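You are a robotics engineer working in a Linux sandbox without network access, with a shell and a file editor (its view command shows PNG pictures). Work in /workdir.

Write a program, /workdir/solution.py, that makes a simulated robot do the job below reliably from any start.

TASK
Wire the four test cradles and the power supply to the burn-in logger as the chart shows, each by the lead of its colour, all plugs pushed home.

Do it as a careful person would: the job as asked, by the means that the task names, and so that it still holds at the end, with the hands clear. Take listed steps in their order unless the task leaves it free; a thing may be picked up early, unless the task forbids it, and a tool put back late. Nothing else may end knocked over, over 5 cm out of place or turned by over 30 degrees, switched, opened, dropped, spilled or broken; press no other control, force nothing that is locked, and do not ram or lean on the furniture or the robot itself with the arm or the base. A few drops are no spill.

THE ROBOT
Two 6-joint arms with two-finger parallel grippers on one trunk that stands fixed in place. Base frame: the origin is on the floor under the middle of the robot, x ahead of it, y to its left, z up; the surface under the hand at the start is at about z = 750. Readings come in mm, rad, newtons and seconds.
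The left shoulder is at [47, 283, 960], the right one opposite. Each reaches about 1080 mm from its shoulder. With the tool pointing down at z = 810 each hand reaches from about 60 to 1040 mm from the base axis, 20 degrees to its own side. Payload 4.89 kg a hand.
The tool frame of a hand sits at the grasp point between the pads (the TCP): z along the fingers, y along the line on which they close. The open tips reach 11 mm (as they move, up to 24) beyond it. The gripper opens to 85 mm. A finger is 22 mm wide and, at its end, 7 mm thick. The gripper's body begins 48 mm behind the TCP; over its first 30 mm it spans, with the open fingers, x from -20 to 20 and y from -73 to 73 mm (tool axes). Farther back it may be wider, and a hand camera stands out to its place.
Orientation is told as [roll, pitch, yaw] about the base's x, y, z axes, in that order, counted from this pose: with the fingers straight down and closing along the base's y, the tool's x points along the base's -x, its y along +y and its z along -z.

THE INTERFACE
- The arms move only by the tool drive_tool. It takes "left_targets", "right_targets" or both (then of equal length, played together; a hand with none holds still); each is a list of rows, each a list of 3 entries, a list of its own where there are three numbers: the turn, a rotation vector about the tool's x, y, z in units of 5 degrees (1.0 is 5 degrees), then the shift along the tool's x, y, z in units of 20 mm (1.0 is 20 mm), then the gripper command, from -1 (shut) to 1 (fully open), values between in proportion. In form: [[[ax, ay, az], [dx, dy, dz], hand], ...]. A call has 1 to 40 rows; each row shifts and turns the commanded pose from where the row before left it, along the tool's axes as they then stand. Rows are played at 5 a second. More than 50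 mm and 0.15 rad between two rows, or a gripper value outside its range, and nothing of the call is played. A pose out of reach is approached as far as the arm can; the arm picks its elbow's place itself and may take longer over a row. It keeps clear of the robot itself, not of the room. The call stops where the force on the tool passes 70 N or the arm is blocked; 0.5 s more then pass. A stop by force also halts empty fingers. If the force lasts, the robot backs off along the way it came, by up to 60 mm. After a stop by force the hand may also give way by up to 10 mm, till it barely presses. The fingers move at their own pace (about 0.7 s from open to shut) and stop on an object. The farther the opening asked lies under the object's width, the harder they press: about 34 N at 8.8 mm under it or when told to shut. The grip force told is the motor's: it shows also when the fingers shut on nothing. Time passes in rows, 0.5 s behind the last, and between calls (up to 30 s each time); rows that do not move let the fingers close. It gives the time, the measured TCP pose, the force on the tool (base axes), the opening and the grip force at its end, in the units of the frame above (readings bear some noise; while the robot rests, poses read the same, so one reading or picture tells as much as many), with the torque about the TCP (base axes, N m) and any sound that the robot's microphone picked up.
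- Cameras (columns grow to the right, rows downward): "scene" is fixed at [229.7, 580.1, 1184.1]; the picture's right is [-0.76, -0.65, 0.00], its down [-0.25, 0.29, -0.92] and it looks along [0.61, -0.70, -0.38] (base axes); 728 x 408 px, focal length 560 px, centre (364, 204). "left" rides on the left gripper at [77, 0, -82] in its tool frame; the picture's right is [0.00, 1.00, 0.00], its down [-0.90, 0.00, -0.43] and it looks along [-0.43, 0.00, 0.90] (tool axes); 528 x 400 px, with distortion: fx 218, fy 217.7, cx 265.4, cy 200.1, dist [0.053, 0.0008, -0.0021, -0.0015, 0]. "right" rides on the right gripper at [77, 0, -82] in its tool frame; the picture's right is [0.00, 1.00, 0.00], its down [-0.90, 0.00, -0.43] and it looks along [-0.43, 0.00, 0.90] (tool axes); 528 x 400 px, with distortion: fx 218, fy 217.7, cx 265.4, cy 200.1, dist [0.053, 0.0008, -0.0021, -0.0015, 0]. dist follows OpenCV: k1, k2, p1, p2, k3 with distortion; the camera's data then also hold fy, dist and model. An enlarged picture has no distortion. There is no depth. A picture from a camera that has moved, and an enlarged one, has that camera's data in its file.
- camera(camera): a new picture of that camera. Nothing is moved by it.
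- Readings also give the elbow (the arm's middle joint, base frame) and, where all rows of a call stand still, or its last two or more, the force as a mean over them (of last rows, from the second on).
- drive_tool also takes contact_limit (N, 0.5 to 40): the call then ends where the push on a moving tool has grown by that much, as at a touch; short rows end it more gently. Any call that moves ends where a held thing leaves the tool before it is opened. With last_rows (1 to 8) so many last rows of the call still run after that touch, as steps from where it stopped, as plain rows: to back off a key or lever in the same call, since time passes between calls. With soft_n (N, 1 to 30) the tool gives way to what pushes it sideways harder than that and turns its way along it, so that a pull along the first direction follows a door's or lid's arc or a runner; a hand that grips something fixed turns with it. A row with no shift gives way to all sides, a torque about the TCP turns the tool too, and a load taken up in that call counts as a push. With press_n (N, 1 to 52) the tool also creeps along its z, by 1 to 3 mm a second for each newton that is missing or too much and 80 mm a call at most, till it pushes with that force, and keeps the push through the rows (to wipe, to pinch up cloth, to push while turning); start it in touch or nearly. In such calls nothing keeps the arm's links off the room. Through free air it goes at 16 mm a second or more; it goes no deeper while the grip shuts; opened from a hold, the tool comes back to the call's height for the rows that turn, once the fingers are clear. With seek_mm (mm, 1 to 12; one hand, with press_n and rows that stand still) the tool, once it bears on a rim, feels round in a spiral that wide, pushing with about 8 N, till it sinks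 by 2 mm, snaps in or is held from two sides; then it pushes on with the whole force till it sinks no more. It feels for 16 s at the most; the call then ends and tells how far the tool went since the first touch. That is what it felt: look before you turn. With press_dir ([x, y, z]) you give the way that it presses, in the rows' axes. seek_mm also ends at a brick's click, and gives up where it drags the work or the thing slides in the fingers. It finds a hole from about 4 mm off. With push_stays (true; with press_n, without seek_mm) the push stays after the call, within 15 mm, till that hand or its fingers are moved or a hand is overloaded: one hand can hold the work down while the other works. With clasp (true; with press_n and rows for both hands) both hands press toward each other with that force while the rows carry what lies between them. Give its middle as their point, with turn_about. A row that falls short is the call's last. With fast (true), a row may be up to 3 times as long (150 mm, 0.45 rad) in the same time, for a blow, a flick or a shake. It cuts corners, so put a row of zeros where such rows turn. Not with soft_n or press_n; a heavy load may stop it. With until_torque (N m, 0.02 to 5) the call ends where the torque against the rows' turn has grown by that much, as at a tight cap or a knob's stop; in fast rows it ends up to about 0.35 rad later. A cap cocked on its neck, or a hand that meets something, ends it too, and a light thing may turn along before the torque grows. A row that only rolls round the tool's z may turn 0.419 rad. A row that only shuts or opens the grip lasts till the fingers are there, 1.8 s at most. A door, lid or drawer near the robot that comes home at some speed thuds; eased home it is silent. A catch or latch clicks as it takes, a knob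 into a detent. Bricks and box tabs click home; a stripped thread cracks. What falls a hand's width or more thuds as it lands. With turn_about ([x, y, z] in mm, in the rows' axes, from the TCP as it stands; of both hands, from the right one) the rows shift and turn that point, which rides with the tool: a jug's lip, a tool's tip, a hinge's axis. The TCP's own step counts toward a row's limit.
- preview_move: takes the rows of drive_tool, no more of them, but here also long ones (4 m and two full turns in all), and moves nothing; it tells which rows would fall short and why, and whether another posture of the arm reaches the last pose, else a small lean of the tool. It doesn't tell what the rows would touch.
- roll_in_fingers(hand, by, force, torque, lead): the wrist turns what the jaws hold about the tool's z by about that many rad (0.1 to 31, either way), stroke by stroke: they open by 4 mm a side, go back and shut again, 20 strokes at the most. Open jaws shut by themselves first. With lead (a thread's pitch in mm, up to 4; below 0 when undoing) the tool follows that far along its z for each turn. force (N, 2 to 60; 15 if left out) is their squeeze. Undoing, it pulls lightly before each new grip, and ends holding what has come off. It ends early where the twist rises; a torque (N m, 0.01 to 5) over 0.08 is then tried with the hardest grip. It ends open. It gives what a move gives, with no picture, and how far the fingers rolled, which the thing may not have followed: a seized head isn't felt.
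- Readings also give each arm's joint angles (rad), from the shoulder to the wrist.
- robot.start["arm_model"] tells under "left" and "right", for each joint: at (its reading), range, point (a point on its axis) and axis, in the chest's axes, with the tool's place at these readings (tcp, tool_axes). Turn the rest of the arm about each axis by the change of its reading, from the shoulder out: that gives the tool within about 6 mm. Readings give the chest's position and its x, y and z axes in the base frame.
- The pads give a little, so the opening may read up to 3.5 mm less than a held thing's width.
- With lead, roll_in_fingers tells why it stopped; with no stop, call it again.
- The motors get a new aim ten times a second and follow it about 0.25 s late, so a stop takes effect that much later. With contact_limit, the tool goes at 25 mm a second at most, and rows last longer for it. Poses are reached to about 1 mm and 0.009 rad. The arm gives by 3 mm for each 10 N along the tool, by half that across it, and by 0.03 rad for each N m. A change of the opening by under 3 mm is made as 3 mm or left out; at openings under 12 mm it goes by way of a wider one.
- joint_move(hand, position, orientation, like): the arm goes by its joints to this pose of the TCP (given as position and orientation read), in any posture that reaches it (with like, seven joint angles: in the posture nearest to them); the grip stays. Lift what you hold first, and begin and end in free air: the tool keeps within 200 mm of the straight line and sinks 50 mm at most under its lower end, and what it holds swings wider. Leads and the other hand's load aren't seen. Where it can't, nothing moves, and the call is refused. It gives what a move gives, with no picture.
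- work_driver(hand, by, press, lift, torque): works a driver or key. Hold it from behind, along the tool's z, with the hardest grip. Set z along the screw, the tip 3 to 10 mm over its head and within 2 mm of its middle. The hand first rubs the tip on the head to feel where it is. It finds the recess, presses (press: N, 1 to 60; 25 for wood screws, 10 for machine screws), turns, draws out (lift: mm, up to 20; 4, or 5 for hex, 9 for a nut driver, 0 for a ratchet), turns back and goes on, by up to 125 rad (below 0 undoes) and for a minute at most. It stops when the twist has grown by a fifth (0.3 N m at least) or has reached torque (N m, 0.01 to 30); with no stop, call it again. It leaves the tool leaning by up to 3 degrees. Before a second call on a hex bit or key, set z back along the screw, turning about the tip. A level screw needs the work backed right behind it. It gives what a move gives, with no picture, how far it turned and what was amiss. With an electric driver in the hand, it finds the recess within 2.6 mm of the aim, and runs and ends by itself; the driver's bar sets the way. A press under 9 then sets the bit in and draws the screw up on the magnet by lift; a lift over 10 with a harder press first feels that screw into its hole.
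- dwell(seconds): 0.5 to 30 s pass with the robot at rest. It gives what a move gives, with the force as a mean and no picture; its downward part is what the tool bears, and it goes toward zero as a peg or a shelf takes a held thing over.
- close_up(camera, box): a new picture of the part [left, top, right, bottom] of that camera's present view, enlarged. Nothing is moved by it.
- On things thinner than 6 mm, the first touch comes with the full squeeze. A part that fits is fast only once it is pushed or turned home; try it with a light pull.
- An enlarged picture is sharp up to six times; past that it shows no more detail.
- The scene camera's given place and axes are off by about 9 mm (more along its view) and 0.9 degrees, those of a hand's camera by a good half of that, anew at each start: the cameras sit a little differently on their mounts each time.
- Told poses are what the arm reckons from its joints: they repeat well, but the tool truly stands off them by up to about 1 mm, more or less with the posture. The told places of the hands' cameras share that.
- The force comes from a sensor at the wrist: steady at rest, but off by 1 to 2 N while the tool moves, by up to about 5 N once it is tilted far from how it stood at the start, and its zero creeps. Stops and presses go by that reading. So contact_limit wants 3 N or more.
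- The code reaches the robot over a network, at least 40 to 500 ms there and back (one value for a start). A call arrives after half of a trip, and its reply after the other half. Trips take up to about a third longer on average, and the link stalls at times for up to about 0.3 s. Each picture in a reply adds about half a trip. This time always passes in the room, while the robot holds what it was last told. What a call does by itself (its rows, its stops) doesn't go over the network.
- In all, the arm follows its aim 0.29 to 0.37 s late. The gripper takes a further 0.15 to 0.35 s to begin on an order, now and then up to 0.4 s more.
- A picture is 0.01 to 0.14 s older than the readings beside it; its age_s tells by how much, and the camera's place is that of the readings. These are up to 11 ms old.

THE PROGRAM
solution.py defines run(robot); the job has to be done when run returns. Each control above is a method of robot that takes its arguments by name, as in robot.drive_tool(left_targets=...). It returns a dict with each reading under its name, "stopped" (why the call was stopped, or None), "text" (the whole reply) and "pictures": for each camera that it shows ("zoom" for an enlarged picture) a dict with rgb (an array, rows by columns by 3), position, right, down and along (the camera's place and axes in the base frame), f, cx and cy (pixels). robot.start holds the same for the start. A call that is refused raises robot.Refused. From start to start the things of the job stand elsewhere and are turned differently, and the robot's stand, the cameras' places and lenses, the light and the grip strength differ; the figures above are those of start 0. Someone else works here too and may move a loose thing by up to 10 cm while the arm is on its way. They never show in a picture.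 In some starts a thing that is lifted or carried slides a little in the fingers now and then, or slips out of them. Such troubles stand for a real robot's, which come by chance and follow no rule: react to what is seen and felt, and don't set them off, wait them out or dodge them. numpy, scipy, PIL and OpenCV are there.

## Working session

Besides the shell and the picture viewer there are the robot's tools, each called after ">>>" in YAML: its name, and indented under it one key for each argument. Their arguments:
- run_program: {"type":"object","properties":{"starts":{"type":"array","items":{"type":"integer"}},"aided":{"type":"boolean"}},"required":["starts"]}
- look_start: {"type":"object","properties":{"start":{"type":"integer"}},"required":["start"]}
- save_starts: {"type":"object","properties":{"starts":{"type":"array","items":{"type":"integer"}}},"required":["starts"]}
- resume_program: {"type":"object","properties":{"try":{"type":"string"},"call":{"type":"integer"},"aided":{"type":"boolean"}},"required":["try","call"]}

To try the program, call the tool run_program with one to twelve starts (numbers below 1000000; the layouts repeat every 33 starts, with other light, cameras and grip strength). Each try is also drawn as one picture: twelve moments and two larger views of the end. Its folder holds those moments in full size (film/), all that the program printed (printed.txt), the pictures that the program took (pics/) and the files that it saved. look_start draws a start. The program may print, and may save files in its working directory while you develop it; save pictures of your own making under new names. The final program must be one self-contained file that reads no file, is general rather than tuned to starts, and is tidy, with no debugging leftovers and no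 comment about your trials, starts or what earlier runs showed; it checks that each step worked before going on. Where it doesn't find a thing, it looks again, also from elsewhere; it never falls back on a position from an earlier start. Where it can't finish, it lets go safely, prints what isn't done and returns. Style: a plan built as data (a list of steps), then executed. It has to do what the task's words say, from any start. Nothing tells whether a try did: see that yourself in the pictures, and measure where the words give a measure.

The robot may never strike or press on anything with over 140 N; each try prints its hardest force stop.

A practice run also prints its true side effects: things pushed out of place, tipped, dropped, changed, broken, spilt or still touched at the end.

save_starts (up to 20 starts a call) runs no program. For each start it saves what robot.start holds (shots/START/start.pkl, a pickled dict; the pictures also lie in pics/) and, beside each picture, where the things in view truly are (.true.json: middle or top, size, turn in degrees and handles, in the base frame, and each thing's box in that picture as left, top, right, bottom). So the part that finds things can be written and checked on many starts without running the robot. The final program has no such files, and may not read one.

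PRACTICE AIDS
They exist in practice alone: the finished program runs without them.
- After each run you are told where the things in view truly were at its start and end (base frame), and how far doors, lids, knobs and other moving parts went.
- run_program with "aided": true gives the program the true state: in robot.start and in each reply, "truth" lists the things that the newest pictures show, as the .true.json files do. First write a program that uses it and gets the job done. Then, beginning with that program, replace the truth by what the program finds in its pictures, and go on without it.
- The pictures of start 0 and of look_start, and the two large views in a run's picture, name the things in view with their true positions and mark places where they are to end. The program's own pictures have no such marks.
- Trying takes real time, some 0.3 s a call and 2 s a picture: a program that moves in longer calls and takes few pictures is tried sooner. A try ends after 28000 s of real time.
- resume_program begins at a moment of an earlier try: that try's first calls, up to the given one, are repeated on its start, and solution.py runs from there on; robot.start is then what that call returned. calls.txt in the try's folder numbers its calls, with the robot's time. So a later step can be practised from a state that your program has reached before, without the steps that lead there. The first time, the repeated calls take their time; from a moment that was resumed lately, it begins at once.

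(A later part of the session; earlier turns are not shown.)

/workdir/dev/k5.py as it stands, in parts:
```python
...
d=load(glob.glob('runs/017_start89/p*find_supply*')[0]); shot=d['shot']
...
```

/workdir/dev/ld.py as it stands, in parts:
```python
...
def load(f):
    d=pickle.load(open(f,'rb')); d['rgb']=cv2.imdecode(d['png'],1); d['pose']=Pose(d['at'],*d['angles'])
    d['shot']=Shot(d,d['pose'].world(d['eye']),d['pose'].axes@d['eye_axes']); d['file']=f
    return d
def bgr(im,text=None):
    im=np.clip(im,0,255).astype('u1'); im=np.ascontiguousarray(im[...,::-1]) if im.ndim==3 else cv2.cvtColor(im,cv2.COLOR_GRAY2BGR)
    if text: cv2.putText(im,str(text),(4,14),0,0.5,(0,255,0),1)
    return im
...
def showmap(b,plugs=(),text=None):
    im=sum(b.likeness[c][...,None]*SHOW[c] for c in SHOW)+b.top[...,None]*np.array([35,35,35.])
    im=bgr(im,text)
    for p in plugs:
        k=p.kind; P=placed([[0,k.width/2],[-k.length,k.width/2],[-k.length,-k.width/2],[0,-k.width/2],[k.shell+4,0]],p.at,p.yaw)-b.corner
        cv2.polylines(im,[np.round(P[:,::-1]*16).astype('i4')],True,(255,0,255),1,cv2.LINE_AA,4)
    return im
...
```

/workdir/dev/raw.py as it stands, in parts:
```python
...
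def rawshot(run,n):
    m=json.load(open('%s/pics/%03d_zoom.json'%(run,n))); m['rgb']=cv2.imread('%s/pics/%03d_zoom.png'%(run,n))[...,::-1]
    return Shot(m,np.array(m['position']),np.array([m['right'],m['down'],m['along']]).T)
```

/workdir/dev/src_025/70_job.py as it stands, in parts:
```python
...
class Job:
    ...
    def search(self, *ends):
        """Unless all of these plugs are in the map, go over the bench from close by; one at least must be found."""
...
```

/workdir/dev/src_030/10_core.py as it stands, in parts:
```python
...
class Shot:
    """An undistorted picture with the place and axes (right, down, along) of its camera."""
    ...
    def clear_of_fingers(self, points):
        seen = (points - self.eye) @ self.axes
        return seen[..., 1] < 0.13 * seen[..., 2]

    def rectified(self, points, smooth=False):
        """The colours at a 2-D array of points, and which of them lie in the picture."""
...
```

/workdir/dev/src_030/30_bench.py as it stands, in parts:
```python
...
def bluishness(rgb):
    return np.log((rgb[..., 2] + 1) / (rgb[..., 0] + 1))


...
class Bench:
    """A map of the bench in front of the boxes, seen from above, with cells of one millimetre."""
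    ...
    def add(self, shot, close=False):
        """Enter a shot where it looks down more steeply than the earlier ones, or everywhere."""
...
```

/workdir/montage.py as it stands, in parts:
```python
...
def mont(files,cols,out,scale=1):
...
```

```bash
cd /workdir; sed -n 330,640p src/70_job.py; cat dev/hooks.py dev/raw.py dev/ld.py
```

```text
        if hand.gap < (1.5 if grip.width == CORD else PLUG_HEIGHT - 1.5):
            raise Trouble("the fingers missed the plug")
        if hand.gap > math.hypot(plug.kind.width, PLUG_HEIGHT) + 0.4:
            raise Trouble("the fingers caught more than the plug")
        return expected_hold(hand.pose, plug._replace(width=held_width(hand, plug)), BENCH_Z + ground)

    def feel(self, goals, step, steady):
        """Move one hand or both until a lasting force is felt; tells whether they reached their poses."""
        for _ in range(4):
            gaps = {hand: hand.gap for hand in goals}
            if self.rig.move(goals, step=step, contact_limit=TUG):
                return True
            if any(hand.gap < gap - 1.5 or np.linalg.norm(hand.force - hand.idle_force) > steady
                   for hand, gap in gaps.items()):
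                break
        return False

    def carry(self, *stages):
        widths = {hand: min(hand.gap, PLUG_HEIGHT) for hand in stages[0]}
        for goals in stages:
            arrived = self.feel(goals, 45, TUG - 1.5)
            if any(hand.gap < width - 1.5 for hand, width in widths.items()):
                raise Trouble("the plug slipped out")
            if not arrived:
                raise Trouble("the plug was held back")

    def lifted(self, hands, height=CARRY_Z):
        """The stages that lead up to carrying height and clear of the boxes."""
        up = {hand: max(raised(hand.aim, height), hand.aim, key=lambda pose: pose.at[2]) for hand in hands}
        back = {hand: pose.shifted([min(self.face - 70 - pose.at[0], 0), 0, 0]) for hand, pose in up.items()}
        return [up, back] if any(pose.at[0] > self.face - 70 for pose in up.values()) else [up]

    def lower(self, goals):
        """Bring what the hands hold down onto the bench and let go of it."""
        for up, step in ((10, 45), (0.7, 2.5)):
            self.feel({hand: pose.shifted(UP * up) for hand, pose in goals.items()}, step, 2.0)
        self.release(list(goals))

    def release(self, hands):
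        for hand in hands:
            hand.asked_gap = min(hand.gap + 6, FULL_GAP)
        self.rig.drive({hand: hand.still(2) for hand in hands})
        self.rig.move({hand: hand.aim.shifted(UP * 25) for hand in hands}, contact_limit=8)
        self.rig.move({hand: hand.aim.shifted([min(self.face - 60 - hand.aim.at[0], 0), 0, 70]) for hand in hands})

    def let_go(self):
        """Lay down what the hands hold and lift them clear."""
        for hand in self.rig.hands:
            hand.aim = hand.pose
        holding = [hand for hand in self.rig.hands
                   if hand.asked_gap == 0 and hand.gap > 1.5 and hand.aim.at[2] > BENCH_Z + 40]
        if holding:
            back = {hand: hand.aim.shifted([min(self.face - 100 - hand.aim.at[0], 0), 0, 0]) for hand in holding}
            self.feel(back, 45, TUG)
            self.feel({hand: raised(hand.aim, BENCH_Z + 4) for hand in holding}, 4, TUG)
        low = [hand for hand in self.rig.hands if hand.aim.at[2] < BENCH_Z + 120]
        if low:
            self.release(low)

    def topple(self, grip, plug, first_side):
        """Tip over a plug that stands on its edge; tells whether there was room for that."""
        hand, opening = grip.hand, PLUG_HEIGHT + 10
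        level = grip._replace(pose=Pose.putting([0, 0, finger_length(grip.width)], grip.pose.world(
            [0, 0, finger_length(grip.width)]), yaw=grip.pose.angles[2]), opening=opening)
        heights = self.heights(plug, cords=False)
        for side in (first_side, -first_side):
            way = [regripped(level, PLUG_HEIGHT, side * lean, height, -side * aside)
                   for lean, height, aside in ((0, 7.5, 0), (25, 4.5, 4), (50, 3.5, 8))]
            away = way[-1].shifted(-30 * way[-1].axes[:, 2])
            if (min(hand.spare_reach(pose) for pose in (*way, away)) > 10
                    and min(room_for(level._replace(pose=pose), self.bench, heights)[0] for pose in way) > -3):
                hand.grip(opening)
                self.feel({hand: way[0]}, 3, 3.0)
                hand.grip(0.0)
                hand.move(*way[1:], step=3, contact_limit=10)
                hand.grip(opening)
                hand.move(hand.aim.shifted([*(away.at - way[-1].at)[:2], 8]), step=3, contact_limit=10)
                hand.move(hand.aim.shifted(UP * 70), contact_limit=10)
                hand.move(Pose(hand.aim.at + UP * 40, yaw=hand.aim.angles[2]))
                return True
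        return False

    def draw_out(self, grip, end, far):
        """Swing a held plug up and round, so that it pulls the far one to a free place; gives that place."""
        hand, plug, start = grip.hand, self.plugs[end], tail_of(far)
        swings, pulls = grid(np.arange(-60, 61, 10), np.arange(50, 171, 10)).T
        yaws = plug.yaw + wrap(bearing(plug.at - start) - plug.yaw) + swings
        ways = np.array([heading(yaw) for yaw in yaws])
        bodies, tails, fronts = (start + ways * (pulls + ahead)[:, None] for ahead in (-23, 0, 325))
        for k in np.argsort(self.crowding(bodies, far, CORD_LENGTH) + pulls / 4 + abs(swings) / 5):
            pose = raised(moved(grip.pose, plug, fronts[k], yaws[k]), BENCH_Z + 260)
            over_bench = 70 < self.face - fronts[k, 0] < LANE_DEPTHS[0] and abs(fronts[k, 1] - self.middle) < 520
            if over_bench and hand.spare_reach(pose) > 20:
                self.make_room(hand, hand.aim.at, pose.at)
                self.carry(*self.lifted([hand]), {hand: pose})
                return tails[k]
        return start

    def put_down(self, grip, end, anchor, span, shift=0.0):
        """Carry a held plug to a free spot and leave it there, with its cord lifted off the bench up to an anchor."""
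        hand, spot = grip.hand, self.free_spot(grip, end, anchor, span, shift)[1]
        if abs(spot.angles[0]) > 11:
            spot = regripped(grip._replace(pose=spot), grip.width + 2, spot.angles[0] / 2, 0)
        inward = np.minimum((anchor - spot.at[:2]) / 4, [self.face - 70 - spot.at[0], np.inf])
        over = raised(spot.shifted([*inward, 0]), max(BENCH_Z + 0.6 * span, CARRY_Z))
        way = [over] * int(hand.spare_reach(over) > 15) + [raised(spot, CARRY_Z)]
        self.make_room(hand, hand.aim.at, spot.at)
        self.carry(*self.lifted([hand]), *({hand: pose} for pose in way))
        self.lower({hand: spot})

    def push_home(self, hand, plug, expected, socket):
        """Push the held plug into its socket; tells whether it snapped home."""
        kind, mouth = socket.kind, socket.place(hand)
        heard, hold = len(self.rig.sounds), expected

        def at(gap):
            return hold.pose(mouth - [gap, 0, 0])

        def gap():
            return mouth[0] - hand.pose.world(hold.front)[0]

        def home():
            if gap() < kind.shell - 2.5 and not snapped():
                hand.move(hand.aim.shifted([14, 0, 0]), step=2, contact_limit=25)
            return snapped()

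        def snapped():
            return any("snap" in sound for sound in self.rig.sounds[heard:])

        for look, seek in ((False, 0), (True, 4), (False, 6), (True, 6)):
            hold = seen_hold(hand, plug, expected) if look else expected
            if not -32 < hold.pitch < 6:
                continue
            hand.move(at(kind.shell + 7), at(kind.shell + 2), step=3)
            hand.move(at(-7), step=2, contact_limit=20 if seek else 15)
            if home():
                return True
            if seek:
                hand.move(at(kind.shell + 1.5), step=4)
                self.rig.drive({hand: hand.still(10)}, press_n=25, seek_mm=seek, press_dir=hand.aim.axes[0].tolist())
                hand.aim = hand.pose
                if home():
                    return True
            hand.move(hand.aim.shifted([gap() - kind.shell - 7, 0, 0]), step=4)
            if hand.gap < plug.width - 2:
                raise Trouble("the plug slipped out")
        return False

    def firm_up(self, hand):
        """Press firmly on a plug that has snapped in, which it may do just short of the bottom, and ease off."""
        self.rig.drive({hand: hand.still(7)}, press_n=24, press_dir=hand.aim.axes[0].tolist())
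        hand.move(hand.aim.shifted([0.25 * hand.force[0], 0, 0]))
        hand.aim = hand.pose

    def bring_to_socket(self, hand, plug, hold, socket):
        mouth = socket.place(hand)
        self.make_room(hand, hand.aim.at, mouth)
        way = [stage[hand] for stage in self.lifted([hand])]
        ready = hold.pose(np.append(mouth[:2] - [60, 0], CARRY_Z))
        if (ready.at - way[-1].at)[:2] @ heading(plug.yaw) < -40:
            # Turning first lets the cord follow in a loop instead of buckling.
            turned = Pose(way[-1].at + 0.2 * (ready.at - way[-1].at), *(0.8 * ready.angles + 0.2 * way[-1].angles))
            if hand.spare_reach(turned) > 10:
                way.append(turned)
        way += [ready, hold.pose(mouth - [30, 0, -4]), hold.pose(mouth - [plug.kind.shell + 7, 0, 0])]
        self.carry(*({hand: pose} for pose in way))

    # ----- the steps

    def pick_up(self, hand, end):
        """Take a plug only to move it; gives the grip."""
        self.look_closely({hand: end})
        grip = self.best_grip(end, [hand], False)
        if grip is None:
            raise Trouble("there is no room for the fingers")
        self.take({end: grip})
        return grip

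    def draw_aside(self, hand, end):
        """Make room for the fingers at a plug: move the lead that runs closest past it, by the end on that side."""
        lines, body = self.lines(), middle_of(self.plugs[end])
        colour = min(set(lines) - {end.colour}, key=lambda colour: distances([body], lines[colour])[0])
        line, neighbour = lines[colour][::hand.side], self.left_to_right(colour)[hand.side < 0]
        stretch = line[:distances(line, [body]).argmin() + 1]
        away = heading(bearing(stretch[-1] - body))
        grip = self.pick_up(hand, neighbour)
        self.put_down(grip, neighbour, stretch[-1] + 8 * away, length_of(stretch) + 50, 90 * away)

    def uncross(self, attempt):
        """Lift the end of a lead off those that it lies over and put it beside them; tells whether there was one."""
        lines, choices = self.lines(), []
        for colour, line in lines.items():
            others = [other for other in lines.values() if other is not line]
            for hand, end in zip(self.rig.hands, self.left_to_right(colour)):
                stretch = self.bench.overlying(line[::hand.side], others)
                if stretch is not None:
                    blocked = next(body_grips(hand, self.plugs[end]))._replace(cost=35)
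                    grip = self.best_grip(end, [hand], False) or blocked
                    place = stretch[-1], length_of(stretch)
                    cost = grip.cost + self.free_spot(grip, end, *place)[0] / 2 + 4 * len(self.tried[end])
                    choices.append((cost, grip, end, place))
        if not choices:
            return False
        _, grip, end, place = min(choices, key=lambda choice: choice[0])
        if grip.cost > CRAMPED + 8 and attempt % 3:
            self.draw_aside(grip.hand, end)
        else:
            self.put_down(self.pick_up(grip.hand, end), end, *place)
        return True

    def lay_out(self, step):
        """Lift a lead by both plugs and lay it straight in its lane. If it lies under another, is curled
        up or has a plug that is hard to take, only that is put right."""
        self.attempts[step.colour] += 1
        self.find(*self.loose_ends(step.colour))
        pair, lines, attempt = self.left_to_right(step.colour), self.lines(), self.attempts[step.colour]
        ends, line = dict(zip(self.rig.hands, pair)), lines.pop(step.colour)
        beneath = sum(self.bench.covered(line, other).sum() for other in lines.values()) > 0.8
        if beneath and attempt % 6 and self.uncross(attempt):
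            return
        slack = CORD_LENGTH + 60 - (line[0, 1] - line[-1, 1])
        curled = slack > 110
        if not curled:
            self.look_closely(ends)
        grips = {end: self.best_grip(end, [hand], False) for hand, end in ends.items()}
        costs = np.array([grip.cost if grip else 100 for grip in grips.values()])
        if curled or costs.max() == 100 or (attempt % 3 and costs.max() > max(18, costs.min() + 4)):
            beyond = np.array([1, -1]) * (line[[0, -1], 1] - self.middle) + max(slack, 60) - 510
            k = np.argmin(costs + np.maximum(beyond, 0) / 20)
            grip, far = self.pick_up(self.rig.hands[k], pair[k]), self.plugs[pair[1 - k]]
            anchor = tail_of(far) if curled else self.draw_out(grip, pair[k], far)
            self.put_down(grip, pair[k], anchor, CORD_LENGTH + 15 + 20 * curled)
            return
        holds, goals = self.take(grips), {}
        for hand, end in ends.items():
            plug = self.plugs[end]._replace(width=held_width(hand, self.plugs[end]))
            laid = step.lane.laid(plug, hand.side)
            goals[hand] = holds[end].pose(np.append(laid.at, BENCH_Z + plug_height(plug) / 2),
                                          hand.aim.angles[2] + wrap(laid.yaw - plug.yaw))
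        self.carry(*self.lifted(ends, CARRY_Z + 20), {hand: raised(pose, CARRY_Z + 20) for hand, pose in goals.items()})
        self.lower(goals)

    def plug_in(self, end):
        """Take a plug and push it home. One that cannot be held for that is only moved or tipped over."""
        self.attempts[end] += 1
        self.find(end)
        grip = self.best_grip(end, self.rig.hands, True)
        self.look_closely({grip.hand if grip else self.rig.hands[int(self.plugs[end].at[1] < 0)]: end})
        grip = self.best_grip(end, self.rig.hands, True)
        if grip is None:
            raise Trouble("there is no room for the fingers")
        hold, hand, kind = self.take({end: grip})[end], grip.hand, end.socket.kind
        plug = self.plugs[end]._replace(width=held_width(hand, self.plugs[end]))
        if grip.firm and (kind is ROUND or abs(hand.gap - kind.width) < 1):
            self.bring_to_socket(hand, plug, hold, end.socket)
            if self.push_home(hand, plug, hold, end.socket):
                self.seated[end] = len(self.rig.sounds)
                self.firm_up(hand)
                self.release([hand])
                return
            self.carry({hand: hand.aim.shifted([-25, 0, 8])})
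        elif grip.width != CORD and plug.width == PLUG_HEIGHT and self.attempts[end] % 3:
            if self.topple(grip, self.plugs[end], (-1) ** self.attempts[end]):
                return
        self.put_down(grip, end, placed([-150, 0], plug.at, plug.yaw), 177)

    def finished(self, step):
        """Whether the newest survey shows the step as done."""
        if isinstance(step, PlugIn):
            return step in self.seated
        plugs = [self.plugs[end] for end in self.left_to_right(step.colour)]
        misses = [np.linalg.norm(plug.at - step.lane.laid(plug, side).at) for plug, side in zip(plugs, (1, -1))]
        return len(misses) == 2 and max(misses) < 25

    def execute(self, plan):
        """Carry out the steps in turn, up to the first one that the next survey does not show as done."""
        actions = {LayOut: self.lay_out, PlugIn: self.plug_in}
        for step in plan:
            try:
                actions[type(step)](step)
            except Trouble as trouble:
                print(f"setback with the {step.colour} lead: {trouble}")
                self.let_go()
            self.survey()
            if not self.finished(step):
                return


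def run(robot):
    job = Job(Rig(robot))
    try:
        calibrate_cameras(job.rig)
        job.find_sockets()
        job.read_wiring()
        job.survey()
        while plan := make_plan(job):
            job.execute(plan)
    except (Trouble, robot.Refused) as trouble:
        print(f"stopped: {trouble}")
        job.let_go()
    if not job.wiring:
        print("not done: no lead is plugged in")
    for colour in job.wiring:
        for end in job.loose_ends(colour):
            print(f"not done: a {end.socket.kind.name} plug of the {colour} lead is not in its socket")

# ===== development hooks =====
import pickle, time, sys, traceback
np.set_printoptions(precision=2, suppress=True, linewidth=170)
T0 = time.time(); CALLS = [0]; TAG = ['']; EXTRA = {}
def log(*a):
    with open('log.txt', 'a') as f: print(*a, file=f)
_call = Rig.call
def call(self, control, **k):
    r = _call(self, control, **k); CALLS[0] += 1
    if control == 'drive_tool':
        for h in SIDES:
            if h + '_targets' in k:
                log('  #%d %.1f' % (CALLS[0], r['clock']), h[0], len(k[h + '_targets']), r[h + '_position'], np.degrees(r[h + '_orientation']).round(1), 'F', r[h + '_wrist_force'], 'gap', r[h + '_finger_gap'], r[h + '_grasp_force'], {a: b for a, b in k.items() if 'targets' not in a and a != 'press_dir'} or '', (r['stopped'] or '')[:75], [l[:150] for l in r['text'].split('\n') if not l.startswith(('left_', 'right_', 'chest', 'clock', 'stopped', 'left joints', 'right joints'))] or '')
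    elif 'heard' in r['text']: log('  #%d' % CALLS[0], control, [l for l in r['text'].split('\n') if 'heard' in l])
    return r
Rig.call = call
_picture = Hand.picture
def picture(self, box):
    p = _picture(self, box); f = sys._getframe(1)
    while f.f_code.co_name in ('look', 'shot', 'picture', '<listcomp>', 'look_down', 'g'): f = f.f_back
    name = 'p%03d_%s_%s' % (CALLS[0], TAG[0] or f.f_code.co_name, self.name[0])
    pose = self.pose
    d = dict(f=p['f'], cx=p['cx'], cy=p['cy'], png=cv2.imencode('.png', p['rgb'])[1], eye=self.eye, eye_axes=self.eye_axes, at=pose.at, angles=pose.angles, gap=self.gap, hand=self.name, truth=self.rig.reading.get('truth'), **EXTRA)
    pickle.dump(d, open(name + '.pk', 'wb')); log('  pic', name)
    return p
Hand.picture = picture
def traced(name, show=lambda r: r):
    f = globals()[name]
    def g(*a, **k):
        t = time.process_time(); r = f(*a, **k); log('>', name, show(r), '(%.1fs)' % (time.process_time() - t)); return r
    globals()[name] = g
traced('fit_mount')

def ptxt(p): return '%s-%s(%.0f,%.0f,%.0f|%.2f%s)' % (p.kind.name[0], p.colour, *p.at, p.yaw, p.fit, ' EDGE' * (p.width != p.kind.width))
def gtxt(g): return g and '%s %s w%.0f open%.1f %s %s h%.0f cost %.1f' % (g.hand.name, 'FIRM' if g.firm else 'shift', g.width, g.opening, g.pose.at.round(1), g.pose.angles.round(0), g.height, g.cost)
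def wrapm(name, before=None, after=None):
    f = getattr(Job, name); top = name in ('lay_out', 'plug_in', 'haul_in')
    def g(self, *a, **k):
        if before: before(self, *a, **k)
        t = time.process_time()
        try: r = f(self, *a, **k)
        except Trouble as e:
            if top or name in ('find_sockets', 'read_wiring'): log('!!! %s: %s' % ('do' if top else name, e))
            raise
        except Exception as e:
            if not top: raise
            log('BUG', traceback.format_exc()); log('!!! do: BUG %s' % type(e).__name__); raise Trouble('bug')
        if after: after(self, r, time.process_time() - t, *a, **k)
        return r
    setattr(Job, name, g)
SHOW = {'red': (0, 0, 255), 'yellow': (0, 255, 255), 'blue': (255, 80, 0), 'white': (255, 255, 255), 'black': (0, 200, 0), 'blend': (160, 0, 160)}
def savemap(job, name, plugs, grips=()):
    b = job.bench; im = np.clip(sum(b.likeness[c][..., None] * SHOW[c] for c in SHOW) + b.top[..., None] * 35., 0, 255).astype('u1')
    for p in plugs:
        k = p.kind; P = placed([[0, k.width / 2], [-k.length, k.width / 2], [-k.length, -k.width / 2], [0, -k.width / 2], [k.shell + 4, 0]], p.at, p.yaw) - b.corner
        cv2.polylines(im, [np.round(P[:, ::-1] * 16).astype('i4')], True, (255, 0, 255), 1, cv2.LINE_AA, 4)
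    for grip in grips:
        for s in (1, -1):
            P = grip.pose.world([[x, s * (grip.opening / 2 + y), finger_length(grip.width)] for x, y in ((-11, 0), (11, 0), (11, 7), (-11, 7))])[:, :2] - b.corner
            cv2.polylines(im, [np.round(P[:, ::-1] * 16).astype('i4')], True, (255, 255, 0), 1, cv2.LINE_AA, 4)
    cv2.imwrite('m%03d_%s.png' % (CALLS[0], name), im[::-1, ::-1])
def _sv(j, r, t, *a, **k):
    log('> survey (%.1fs)' % t, ' '.join(ptxt(p) for p in j.plugs.values()), 'seated', len(j.seated), ' '.join(SEEN)); SEEN.clear(); savemap(j, 'survey', j.plugs.values())
wrapm('survey', after=_sv)
SEEN = []
_sc = seated_contrast
def seated_contrast(shot, colour, socket):
    r = _sc(shot, colour, socket); SEEN.append('%s%s%.2f' % (colour[:3], socket.kind.name[0], r))
    if r <= 0.2: log('> UNSEEN', SEEN[-1])
    return r
def _do(j, step):
    head = '=== #%d t=%.0f real=%.0f step %s ' % (CALLS[0], j.rig.reading['clock'], time.time() - T0, step.colour)
    if isinstance(step, LayOut): log(head + 'lay y=%.0f depth %.0f' % (step.lane.centre[1], step.lane.depth))
    else: log(head + '%s y=%.0f' % (step.socket.kind.name, step.socket.at[1])); EXTRA.update(colour=step.colour, kind=step.socket.kind.name, socket=step.socket.at, face=j.face)
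wrapm('plug_in', before=_do, after=lambda j, r, t, end: log('> do', end in j.seated))
wrapm('lay_out', before=_do)
for n in ('topple', 'put_down'): wrapm(n, after=lambda j, r, t, *a, n=n: log('> ' + n, r, [h.gap for h in j.rig.hands]))
wrapm('find', before=lambda j, *ends: all(e in j.plugs for e in ends) or log('> search'))
def _take(j, grips):
    for end, g in grips.items(): log('> grip', gtxt(g))
    savemap(j, 'grip', [j.plugs[e] for e in grips], list(grips.values()))
wrapm('take', before=_take)
wrapm('close_on', after=lambda j, r, t, g, p: log('> took %.1f' % g.hand.gap, r.front.round(1)))
wrapm('look_closely', after=lambda j, r, t, ends: [log('> close', ptxt(j.plugs[e])) for e in ends.values()])
wrapm('best_grip', after=lambda j, r, t, *a: log('> best (%.1fs)' % t, gtxt(r)))
wrapm('free_spot', after=lambda j, r, t, g, e, a, pull, *sh: log('> spot (%.1fs)' % t, e.colour, 'cost %.0f' % r[0], r[1].at.round(0), r[1].angles.round(0), 'anchor', a.round(0), 'span %.0f' % pull))
wrapm('uncross', after=lambda j, r, t, a: log('> uncross', r))
wrapm('draw_aside', before=lambda j, *a: log('> draw_aside'))
wrapm('draw_out', after=lambda j, r, t, g, e, far: log('> draw_out', tail_of(far).round(0), r.round(0)))
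wrapm('find_sockets', after=lambda j, r, t: log('> sockets', ' '.join(s.kind.name[0] + ''.join('%s%s' % (h.name[0], p.round(1)) for h, p in s.places.items()) for s in j.sockets)))
wrapm('read_wiring', after=lambda j, r, t: log('> wiring', {c: [j.sockets.index(s) for s in e] for c, e in j.wiring.items()}))
wrapm('push_home', before=lambda j, h, p, hold, s: log('> push', hold.front.round(2), round(hold.pitch, 1)), after=lambda j, r, t, h, p, hold, s: log('> pushed', r, 'front at', (h.pose.world(hold.front) - s.place(h)).round(1)))
_plan = make_plan
def make_plan(j):
    plan = _plan(j); L = j.lines(); C = {(a, b): j.bench.covered(L[b], L[a]).sum() for a, b in itertools.permutations(L, 2)}
    log('> make_plan', ' '.join('%s>%s%.0f' % (s.colour, 'RL'[s.lane.side > 0], s.lane.depth) for s in plan if isinstance(s, LayOut)), '|', ' '.join('%s/%s %.1f' % (*k, v) for k, v in C.items() if v > 0.25))
    return plan
_measure = seen_hold
def seen_hold(hand, plug, hold):
    EXTRA.update(hold=(hold.front, hold.pitch)); TAG[0] = 'measure_hold'; r = _measure(hand, plug, hold); TAG[0] = ''
    log('> hold', hold.front.round(1), round(hold.pitch, 1), '->', r.front.round(1), round(r.pitch, 1)); return r
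_run = run
def run(robot):
    try: _run(robot)
    except Exception:
        log(traceback.format_exc()); print(traceback.format_exc()[-300:])
    log('END t=? real=%.0f' % (time.time() - T0))
exec(open('/workdir/dev/ld.py').read())
import json
def rawshot(run,n):
    m=json.load(open('%s/pics/%03d_zoom.json'%(run,n))); m['rgb']=cv2.imread('%s/pics/%03d_zoom.png'%(run,n))[...,::-1]
    return Shot(m,np.array(m['position']),np.array([m['right'],m['down'],m['along']]).T)
import glob,pickle,sys,os
sys.path.insert(0,'/workdir')
exec(''.join(open(f).read() for f in sorted(glob.glob('/workdir/src/*.py'))))
from montage import mont
np.set_printoptions(precision=2, suppress=True, linewidth=170)
def load(f):
    d=pickle.load(open(f,'rb')); d['rgb']=cv2.imdecode(d['png'],1); d['pose']=Pose(d['at'],*d['angles'])
    d['shot']=Shot(d,d['pose'].world(d['eye']),d['pose'].axes@d['eye_axes']); d['file']=f
    return d
def bgr(im,text=None):
    im=np.clip(im,0,255).astype('u1'); im=np.ascontiguousarray(im[...,::-1]) if im.ndim==3 else cv2.cvtColor(im,cv2.COLOR_GRAY2BGR)
    if text: cv2.putText(im,str(text),(4,14),0,0.5,(0,255,0),1)
    return im
SHOW={'red':(255,0,0),'yellow':(255,255,0),'blue':(0,80,255),'white':(255,255,255),'black':(0,255,0),'blend':(160,0,160)}
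def showmap(b,plugs=(),text=None):
    im=sum(b.likeness[c][...,None]*SHOW[c] for c in SHOW)+b.top[...,None]*np.array([35,35,35.])
    im=bgr(im,text)
    for p in plugs:
        k=p.kind; P=placed([[0,k.width/2],[-k.length,k.width/2],[-k.length,-k.width/2],[0,-k.width/2],[k.shell+4,0]],p.at,p.yaw)-b.corner
        cv2.polylines(im,[np.round(P[:,::-1]*16).astype('i4')],True,(255,0,255),1,cv2.LINE_AA,4)
    return im
def truth_front(t):
    k={'wide':WIDE,'narrow':NARROW,'round':ROUND}[t['name'].split()[0]]; yaw=t['yaw']+90
    tot=k.shell+k.length+10
    return k,np.array(t['centre'][:2])+heading(yaw)*(tot/2-k.shell),wrap(yaw)
```

```bash
cd /workdir; ls runs/030_start519/pics | head -60 | tr '\n' ' '; echo; ls runs/030_start519/pics | wc -l; cat runs/030_start519/printed.txt | sort | uniq -c; sed -n 1,60p runs/030_start519/calls.txt | cut -c1-140
```

```text
000_left.json 000_left.png 000_right.json 000_right.png 000_scene.json 000_scene.png 003_zoom.json 003_zoom.png 004_zoom.json 004_zoom.png 008_zoom.json 008_zoom.png 009_zoom.json 009_zoom.png 012_zoom.json 012_zoom.png 014_zoom.json 014_zoom.png 015_zoom.json 015_zoom.png 018_zoom.json 018_zoom.png 019_zoom.json 019_zoom.png 022_zoom.json 022_zoom.png 023_zoom.json 023_zoom.png 027_zoom.json 027_zoom.png 029_zoom.json 029_zoom.png 030_zoom.json 030_zoom.png 031_zoom.json 031_zoom.png 032_zoom.json 032_zoom.png 035_zoom.json 035_zoom.png 036_zoom.json 036_zoom.png 058_zoom.json 058_zoom.png 059_zoom.json 059_zoom.png 060_zoom.json 060_zoom.png 061_zoom.json 061_zoom.png 064_zoom.json 064_zoom.png 065_zoom.json 065_zoom.png 094_zoom.json 094_zoom.png 095_zoom.json 095_zoom.png 096_zoom.json 096_zoom.png 
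2236
      1 not done: a wide plug of the white lead is not in its socket
      1 not done: a wide plug of the yellow lead is not in its socket
     16 setback with the black lead: the plug is not where it was
     23 setback with the white lead: a plug was not found
     24 setback with the yellow lead: a plug was not found
1 2.0 s drive_tool
2 3.8 s drive_tool
3 4.1 s close_up
4 4.4 s close_up
5 6.4 s drive_tool
6 8.2 s drive_tool
7 8.4 s close_up
8 8.8 s close_up
9 12.6 s drive_tool
10 12.9 s close_up
11 17.3 s drive_tool
12 17.6 s close_up
13 18.0 s close_up
14 20.8 s drive_tool
15 21.1 s close_up
16 21.4 s close_up
17 23.3 s drive_tool
18 23.6 s close_up
19 24.0 s close_up
20 27.3 s drive_tool
21 29.4 s drive_tool
22 29.8 s close_up
23 32.9 s drive_tool
24 33.1 s close_up
25 33.5 s close_up
26 33.9 s close_up
27 34.2 s close_up
28 37.5 s drive_tool
29 38.0 s close_up
30 38.4 s close_up
31 42.7 s drive_tool
32 44.2 s drive_tool
33 45.9 s drive_tool
34 48.1 s drive_tool
35 49.6 s drive_tool
36 51.3 s drive_tool
37 53.1 s drive_tool
38 57.1 s drive_tool
39 68.7 s drive_tool
40 72.2 s drive_tool
41 74.0 s drive_tool
42 75.7 s drive_tool
43 77.7 s drive_tool
44 79.0 s drive_tool
45 82.5 s drive_tool
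46 82.8 s close_up
47 83.2 s close_up
48 83.6 s close_up
49 84.0 s close_up
50 87.7 s drive_tool
51 88.0 s close_up
52 88.4 s close_up
53 92.8 s drive_tool
54 95.7 s drive_tool
55 97.5 s drive_tool
56 99.2 s drive_tool
57 102.2 s drive_tool
58 103.9 s drive_tool
59 105.7 s drive_tool
60 107.8 s drive_tool
```

```bash
cd /workdir; cat > /tmp/a.py <<'E'
exec(open('/workdir/dev/raw.py').read())
run='runs/030_start519'
sh=[rawshot(run,n) for n in (29,30,31,32)]
b=Bench(855,25)
for s in sh: b.add(s)
ims=[bgr(s.rgb) for s in sh]
print([i.shape for i in ims])
top=mont(ims,4,0.55) if False else None
m=showmap(b)[::-1,::-1]
W=1200
row=np.hstack([cv2.resize(i,(600,int(600*i.shape[0]/i.shape[1]))) [:380] if False else cv2.resize(i,(600,420)) for i in (ims[1],ims[0])])
row2=np.hstack([cv2.resize(i,(600,420)) for i in (ims[2],ims[3])])
cv2.imwrite('v/a.png',np.vstack([row,row2,m]))
E
python /tmp/a.py
```

```text
[(399, 528, 3), (399, 528, 3), (399, 528, 3), (399, 528, 3)]
```

View /workdir/v/a.png

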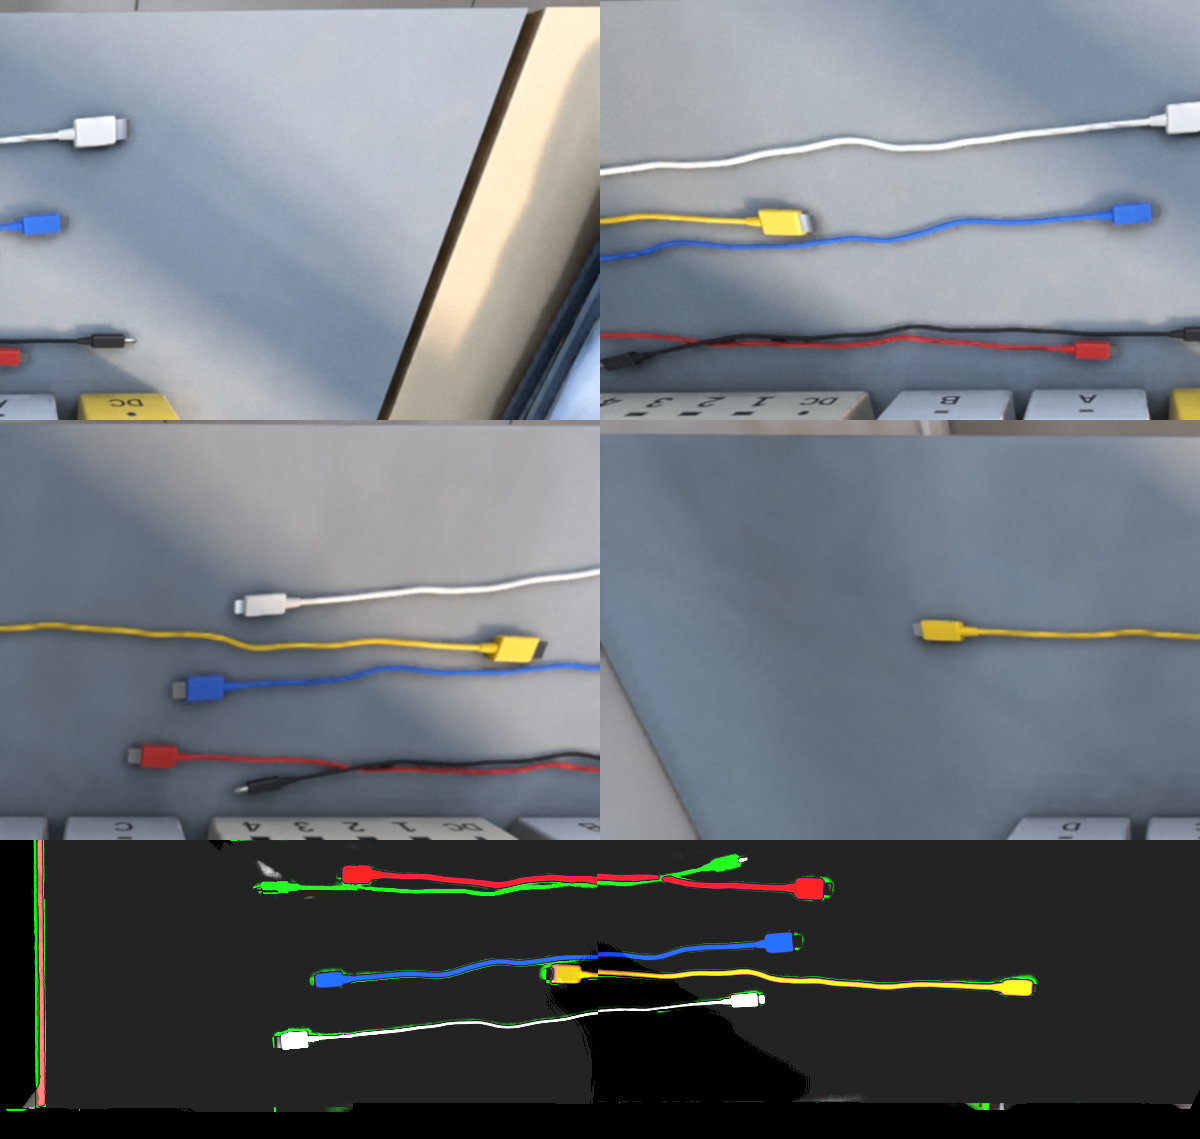

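```bash
cd /workdir; cat runs/030_start519/printed.txt | uniq -c; cat > /tmp/a.py <<'E'
exec(open('/workdir/dev/raw.py').read())
run='runs/030_start519'
ns=sorted(int(os.path.basename(f).split('_')[0]) for f in glob.glob(run+'/pics/*_zoom.json'))
out=[]
for n in ns:
    m=json.load(open('%s/pics/%03d_zoom.json'%(run,n)))
    if m['position'][2]<1050 and n>30: out.append('%d(%.0f,%.0f,%.0f)'%(n,*m['position']))
print(' '.join(out[:90]))
E
python /tmp/a.py
```

```text
      3 setback with the black lead: the plug is not where it was
      4 setback with the yellow lead: a plug was not found
      3 setback with the white lead: a plug was not found
      4 setback with the black lead: the plug is not where it was
      4 setback with the yellow lead: a plug was not found
      4 setback with the white lead: a plug was not found
      4 setback with the black lead: the plug is not where it was
      4 setback with the yellow lead: a plug was not found
      4 setback with the white lead: a plug was not found
      5 setback with the black lead: the plug is not where it was
      5 setback with the white lead: a plug was not found
      5 setback with the yellow lead: a plug was not found
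      1 setback with the white lead: a plug was not found
      5 setback with the yellow lead: a plug was not found
      4 setback with the white lead: a plug was not found
      2 setback with the yellow lead: a plug was not found
      2 setback with the white lead: a plug was not found
      1 not done: a wide plug of the yellow lead is not in its socket
      1 not done: a wide plug of the white lead is not in its socket
35(684,298,975) 36(725,-152,976) 64(776,350,975) 65(767,-101,967) 100(687,528,975) 101(664,151,966) 109(623,331,975) 110(666,-119,975) 135(687,528,975) 136(650,-431,976) 144(686,529,975) 145(651,-431,976) 153(788,267,974) 154(777,-184,976) 182(703,418,975) 183(709,-29,976) 185(703,229,976) 186(708,-218,976) 188(702,38,976) 189(708,-408,976) 192(703,479,975) 193(709,31,976) 195(702,289,975) 196(708,-160,976) 198(702,99,976) 199(708,-349,976) 207(703,418,974) 208(708,-30,975) 210(702,231,975) 211(709,-218,977) 213(702,40,976) 214(709,-409,977) 216(704,478,975) 217(708,32,976) 219(702,290,975) 220(709,-160,976) 223(702,100,975) 224(709,-350,976) 231(703,416,975) 232(708,-30,976) 234(703,230,975) 235(707,-219,976) 237(702,39,974) 238(708,-408,976) 241(636,526,976) 242(640,78,976) 265(703,419,975) 266(708,-29,977) 268(702,230,974) 269(709,-219,977) 271(702,39,974) 272(708,-410,976) 274(702,478,975) 275(709,30,976) 277(703,289,975) 278(708,-160,976) 280(703,99,975) 281(707,-350,976) 289(703,418,974) 290(707,-29,976) 292(702,230,975) 293(708,-220,976) 295(702,39,975) 296(708,-409,976) 298(638,528,975) 299(641,78,976) 322(703,418,976) 323(709,-29,976) 325(703,229,976) 326(708,-219,976) 328(702,38,975) 329(708,-410,976) 331(637,527,975) 332(642,79,977) 355(703,419,974) 356(708,-29,976) 358(703,229,975) 359(708,-219,976) 361(702,39,976) 362(708,-409,974) 364(702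,479,974) 365(707,31,975) 367(702,290,974) 368(708,-160,977) 370(702,98,976) 371(708,-348,976) 379(702,419,975) 380(708,-31,976) 382(703,228,975) 383(708,-220,976)
```

```bash
cd /workdir; cat > /tmp/a.py <<'E'
exec(open('/workdir/dev/raw.py').read())
run='runs/030_start519'
rows=[]
for n in (64,65,100,101,135,136,144,145):
    s=rawshot(run,n); b=Bench(855,25); b.add(s,True)
    seen=np.isfinite(b.slant[...,0]); r,c=np.nonzero(seen)
    m=showmap(b)[r.min():r.max(),c.min():c.max()][::-1,::-1]
    rows.append(np.vstack([cv2.resize(bgr(s.rgb,n),(320,240))[::-1,::-1],cv2.resize(m,(320,240))]))
cv2.imwrite('v/a.png',np.vstack([np.hstack(rows[:4]),np.hstack(rows[4:])]))
E
python /tmp/a.py
```

```text
(no output)
```

View /workdir/v/a.png

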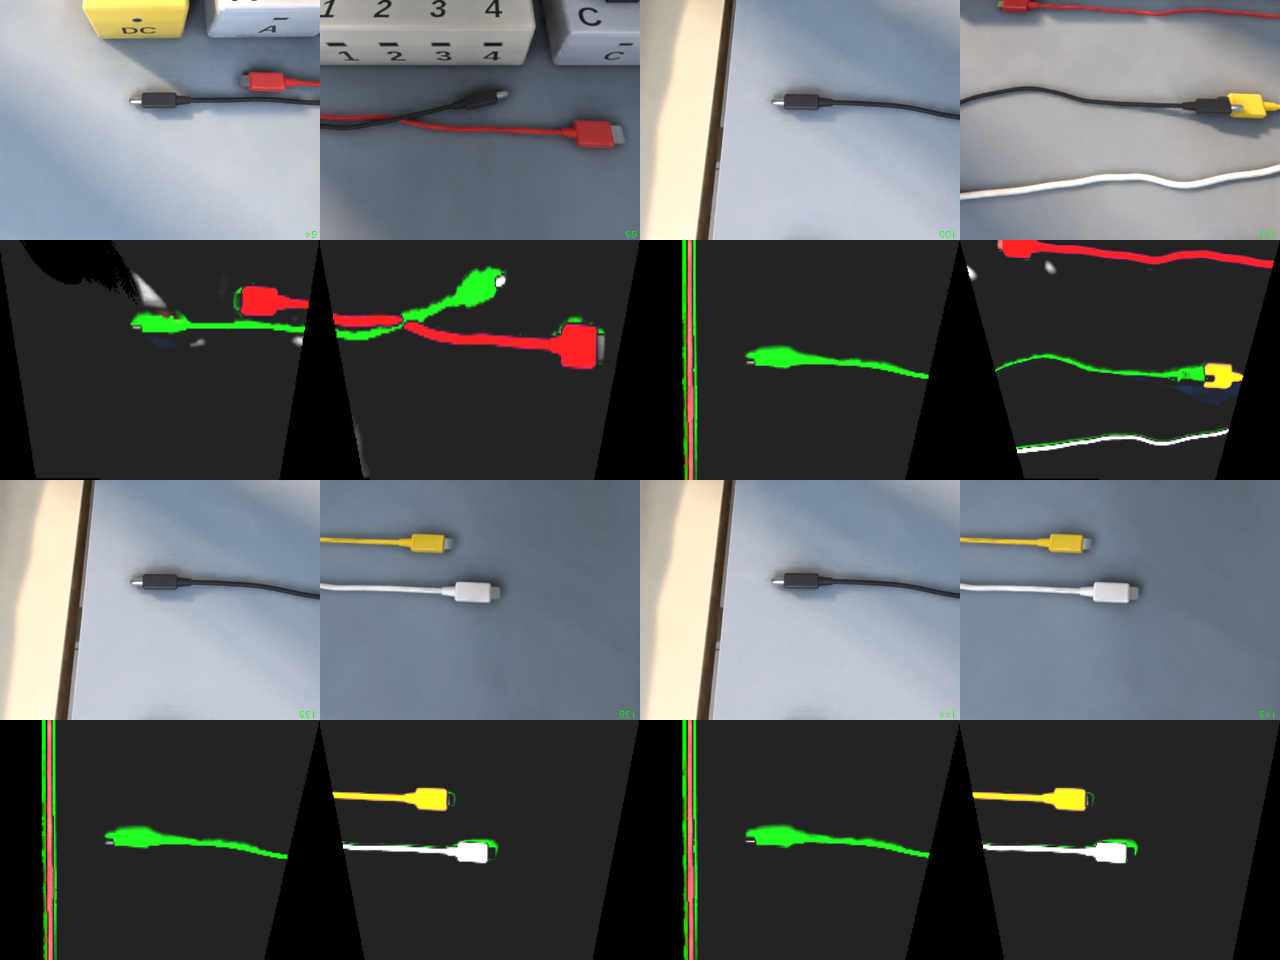

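```bash
cd /workdir; ls runs | wc -l; ls shots | tr '\n' ' '; echo; ls shots/600 shots/600/pics; cat > /tmp/a.py <<'E'
exec(open('/workdir/dev/raw.py').read())
import re
fs={}
for f in glob.glob('runs/*/pics/000_left.png')+glob.glob('shots/*/pics/*left.png'):
    n=int(re.search(r'start(\d+)|shots/(\d+)',f).group(0).replace('start','').replace('shots/',''))
    fs[n]=f
print(len(fs))
res=[]
for n,f in fs.items():
    v=[]
    for g in (f,f.replace('left','right')):
        m=json.load(open(g.replace('.png','.json'))); im=cv2.imread(g)[...,::-1].astype('f4')
        m['rgb']=im; s=Shot(m,np.array(m['position']),np.array([m['right'],m['down'],m['along']]).T)
        P=np.dstack([np.indices((90,400)).transpose(1,2,0)*2.+[650,-400],np.full((90,400),750.)])
        rgb,seen=s.rectified(P); seen&=s.clear_of_fingers(P); seen&=abs(P[...,1]-s.eye[1])<250
        bg=cv2.medianBlur(rgb.astype('u1'),25).astype('f4')
        c=bluishness(bg)[seen]; l=np.log(bg.mean(2)+1)[seen]
        v.append((np.percentile(c,95)-np.percentile(c,5),np.percentile(l,95)-np.percentile(l,5),np.median(c),np.exp(np.median(l))))
    v=np.array(v); res.append((v[:,0].max(),v[:,1].max(),v[:,2].mean(),v[:,3].mean(),n,f))
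res.sort(reverse=True)
for r in res[:25]: print('%.2f %.2f cast %.2f bright %.0f %d %s'%r)
a=np.array([r[:4] for r in res]); print(np.percentile(a,[0,5,25,50,75,95,100],axis=0))
E
python /tmp/a.py
```

```text
186
0 1 10 11 12 13 14 15 16 17 18 19 2 20 21 22 23 24 25 26 27 28 29 3 30 31 32 4 5 6 600 601 602 603 604 605 606 607 608 609 610 611 612 613 614 615 616 617 618 619 7 8 9 
shots/600:
pics
start.pkl

shots/600/pics:
000_left.json
000_left.png
000_left.true.json
000_right.json
000_right.png
000_right.true.json
000_scene.json
000_scene.png
000_scene.true.json
187
0.46 0.40 cast 0.31 bright 98 196 runs/019_start196/pics/000_left.png
0.26 0.70 cast 0.14 bright 140 519 runs/030_start519/pics/000_left.png
0.26 0.37 cast 0.15 bright 126 517 runs/030_start517/pics/000_left.png
0.25 0.45 cast 0.31 bright 102 70 runs/016_start70/pics/000_left.png
0.24 0.29 cast 0.15 bright 91 225 runs/022_start225/pics/000_left.png
0.24 0.54 cast 0.10 bright 102 603 shots/603/pics/000_left.png
0.24 0.27 cast 0.19 bright 114 240 runs/023_start240/pics/000_left.png
0.23 0.43 cast 0.13 bright 103 277 runs/024_start277/pics/000_left.png
0.23 0.37 cast 0.21 bright 130 504 runs/027_start504/pics/000_left.png
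0.22 0.38 cast 0.25 bright 104 201 runs/021_start201/pics/000_left.png
0.22 0.29 cast 0.09 bright 114 91 runs/017_start91/pics/000_left.png
0.21 0.41 cast 0.09 bright 121 237 runs/023_start237/pics/000_left.png
0.21 0.34 cast 0.18 bright 125 619 shots/619/pics/000_left.png
0.21 0.26 cast 0.14 bright 100 42 runs/014_start42/pics/000_left.png
0.20 0.51 cast 0.21 bright 128 26 shots/26/pics/000_left.png
0.20 0.26 cast 0.28 bright 99 22 shots/22/pics/000_left.png
0.19 0.48 cast 0.24 bright 100 245 runs/026_start245/pics/000_left.png
0.19 0.43 cast 0.17 bright 130 223 runs/022_start223/pics/000_left.png
0.19 0.26 cast 0.18 bright 88 97 runs/017_start97/pics/000_left.png
0.19 0.47 cast 0.10 bright 97 228 runs/022_start228/pics/000_left.png
0.19 0.43 cast 0.25 bright 98 79 runs/016_start79/pics/000_left.png
0.18 0.44 cast 0.23 bright 115 509 runs/027_start509/pics/000_left.png
0.18 0.32 cast 0.14 bright 120 36 runs/013_start36/pics/000_left.png
0.18 0.25 cast 0.16 bright 122 31 shots/31/pics/000_left.png
0.18 0.40 cast 0.17 bright 95 199 runs/021_start199/pics/000_left.png
[[  0.02   0.11   0.06  85.67]
 [  0.05   0.19   0.1   89.43]
 [  0.08   0.26   0.14  98.92]
 [  0.12   0.32   0.19 108.67]
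 [  0.15   0.4    0.23 118.17]
 [  0.22   0.55   0.3  129.9 ]
 [  0.46   0.76   0.32 140.  ]]
```

>>> save_starts:
  starts: [620,621,622,623,624,625,626,627,628,629,630,631,632,633,634,635,636,637,638,639]

```text
shots/620: start.pkl, pics/000_scene.true.json, pics/000_right.true.json, pics/000_left.true.json
shots/621: start.pkl, pics/000_scene.true.json, pics/000_right.true.json, pics/000_left.true.json
shots/622: start.pkl, pics/000_scene.true.json, pics/000_right.true.json, pics/000_left.true.json
shots/623: start.pkl, pics/000_scene.true.json, pics/000_right.true.json, pics/000_left.true.json
shots/624: start.pkl, pics/000_scene.true.json, pics/000_right.true.json, pics/000_left.true.json
shots/625: start.pkl, pics/000_scene.true.json, pics/000_right.true.json, pics/000_left.true.json
shots/626: start.pkl, pics/000_scene.true.json, pics/000_right.true.json, pics/000_left.true.json
shots/627: start.pkl, pics/000_scene.true.json, pics/000_right.true.json, pics/000_left.true.json
shots/628: start.pkl, pics/000_scene.true.json, pics/000_right.true.json, pics/000_left.true.json
shots/629: start.pkl, pics/000_scene.true.json, pics/000_right.true.json, pics/000_left.true.json
shots/630: start.pkl, pics/000_scene.true.json, pics/000_right.true.json, pics/000_left.true.json
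shots/631: start.pkl, pics/000_scene.true.json, pics/000_right.true.json, pics/000_left.true.json
shots/632: start.pkl, pics/000_scene.true.json, pics/000_right.true.json, pics/000_left.true.json
shots/633: start.pkl, pics/000_scene.true.json, pics/000_right.true.json, pics/000_left.true.json
shots/634: start.pkl, pics/000_scene.true.json, pics/000_right.true.json, pics/000_left.true.json
shots/635: start.pkl, pics/000_scene.true.json, pics/000_right.true.json, pics/000_left.true.json
shots/636: start.pkl, pics/000_scene.true.json, pics/000_right.true.json, pics/000_left.true.json
shots/637: start.pkl, pics/000_scene.true.json, pics/000_right.true.json, pics/000_left.true.json
shots/638: start.pkl, pics/000_scene.true.json, pics/000_right.true.json, pics/000_left.true.json
shots/639: start.pkl, pics/000_scene.true.json, pics/000_right.true.json, pics/000_left.true.json
```

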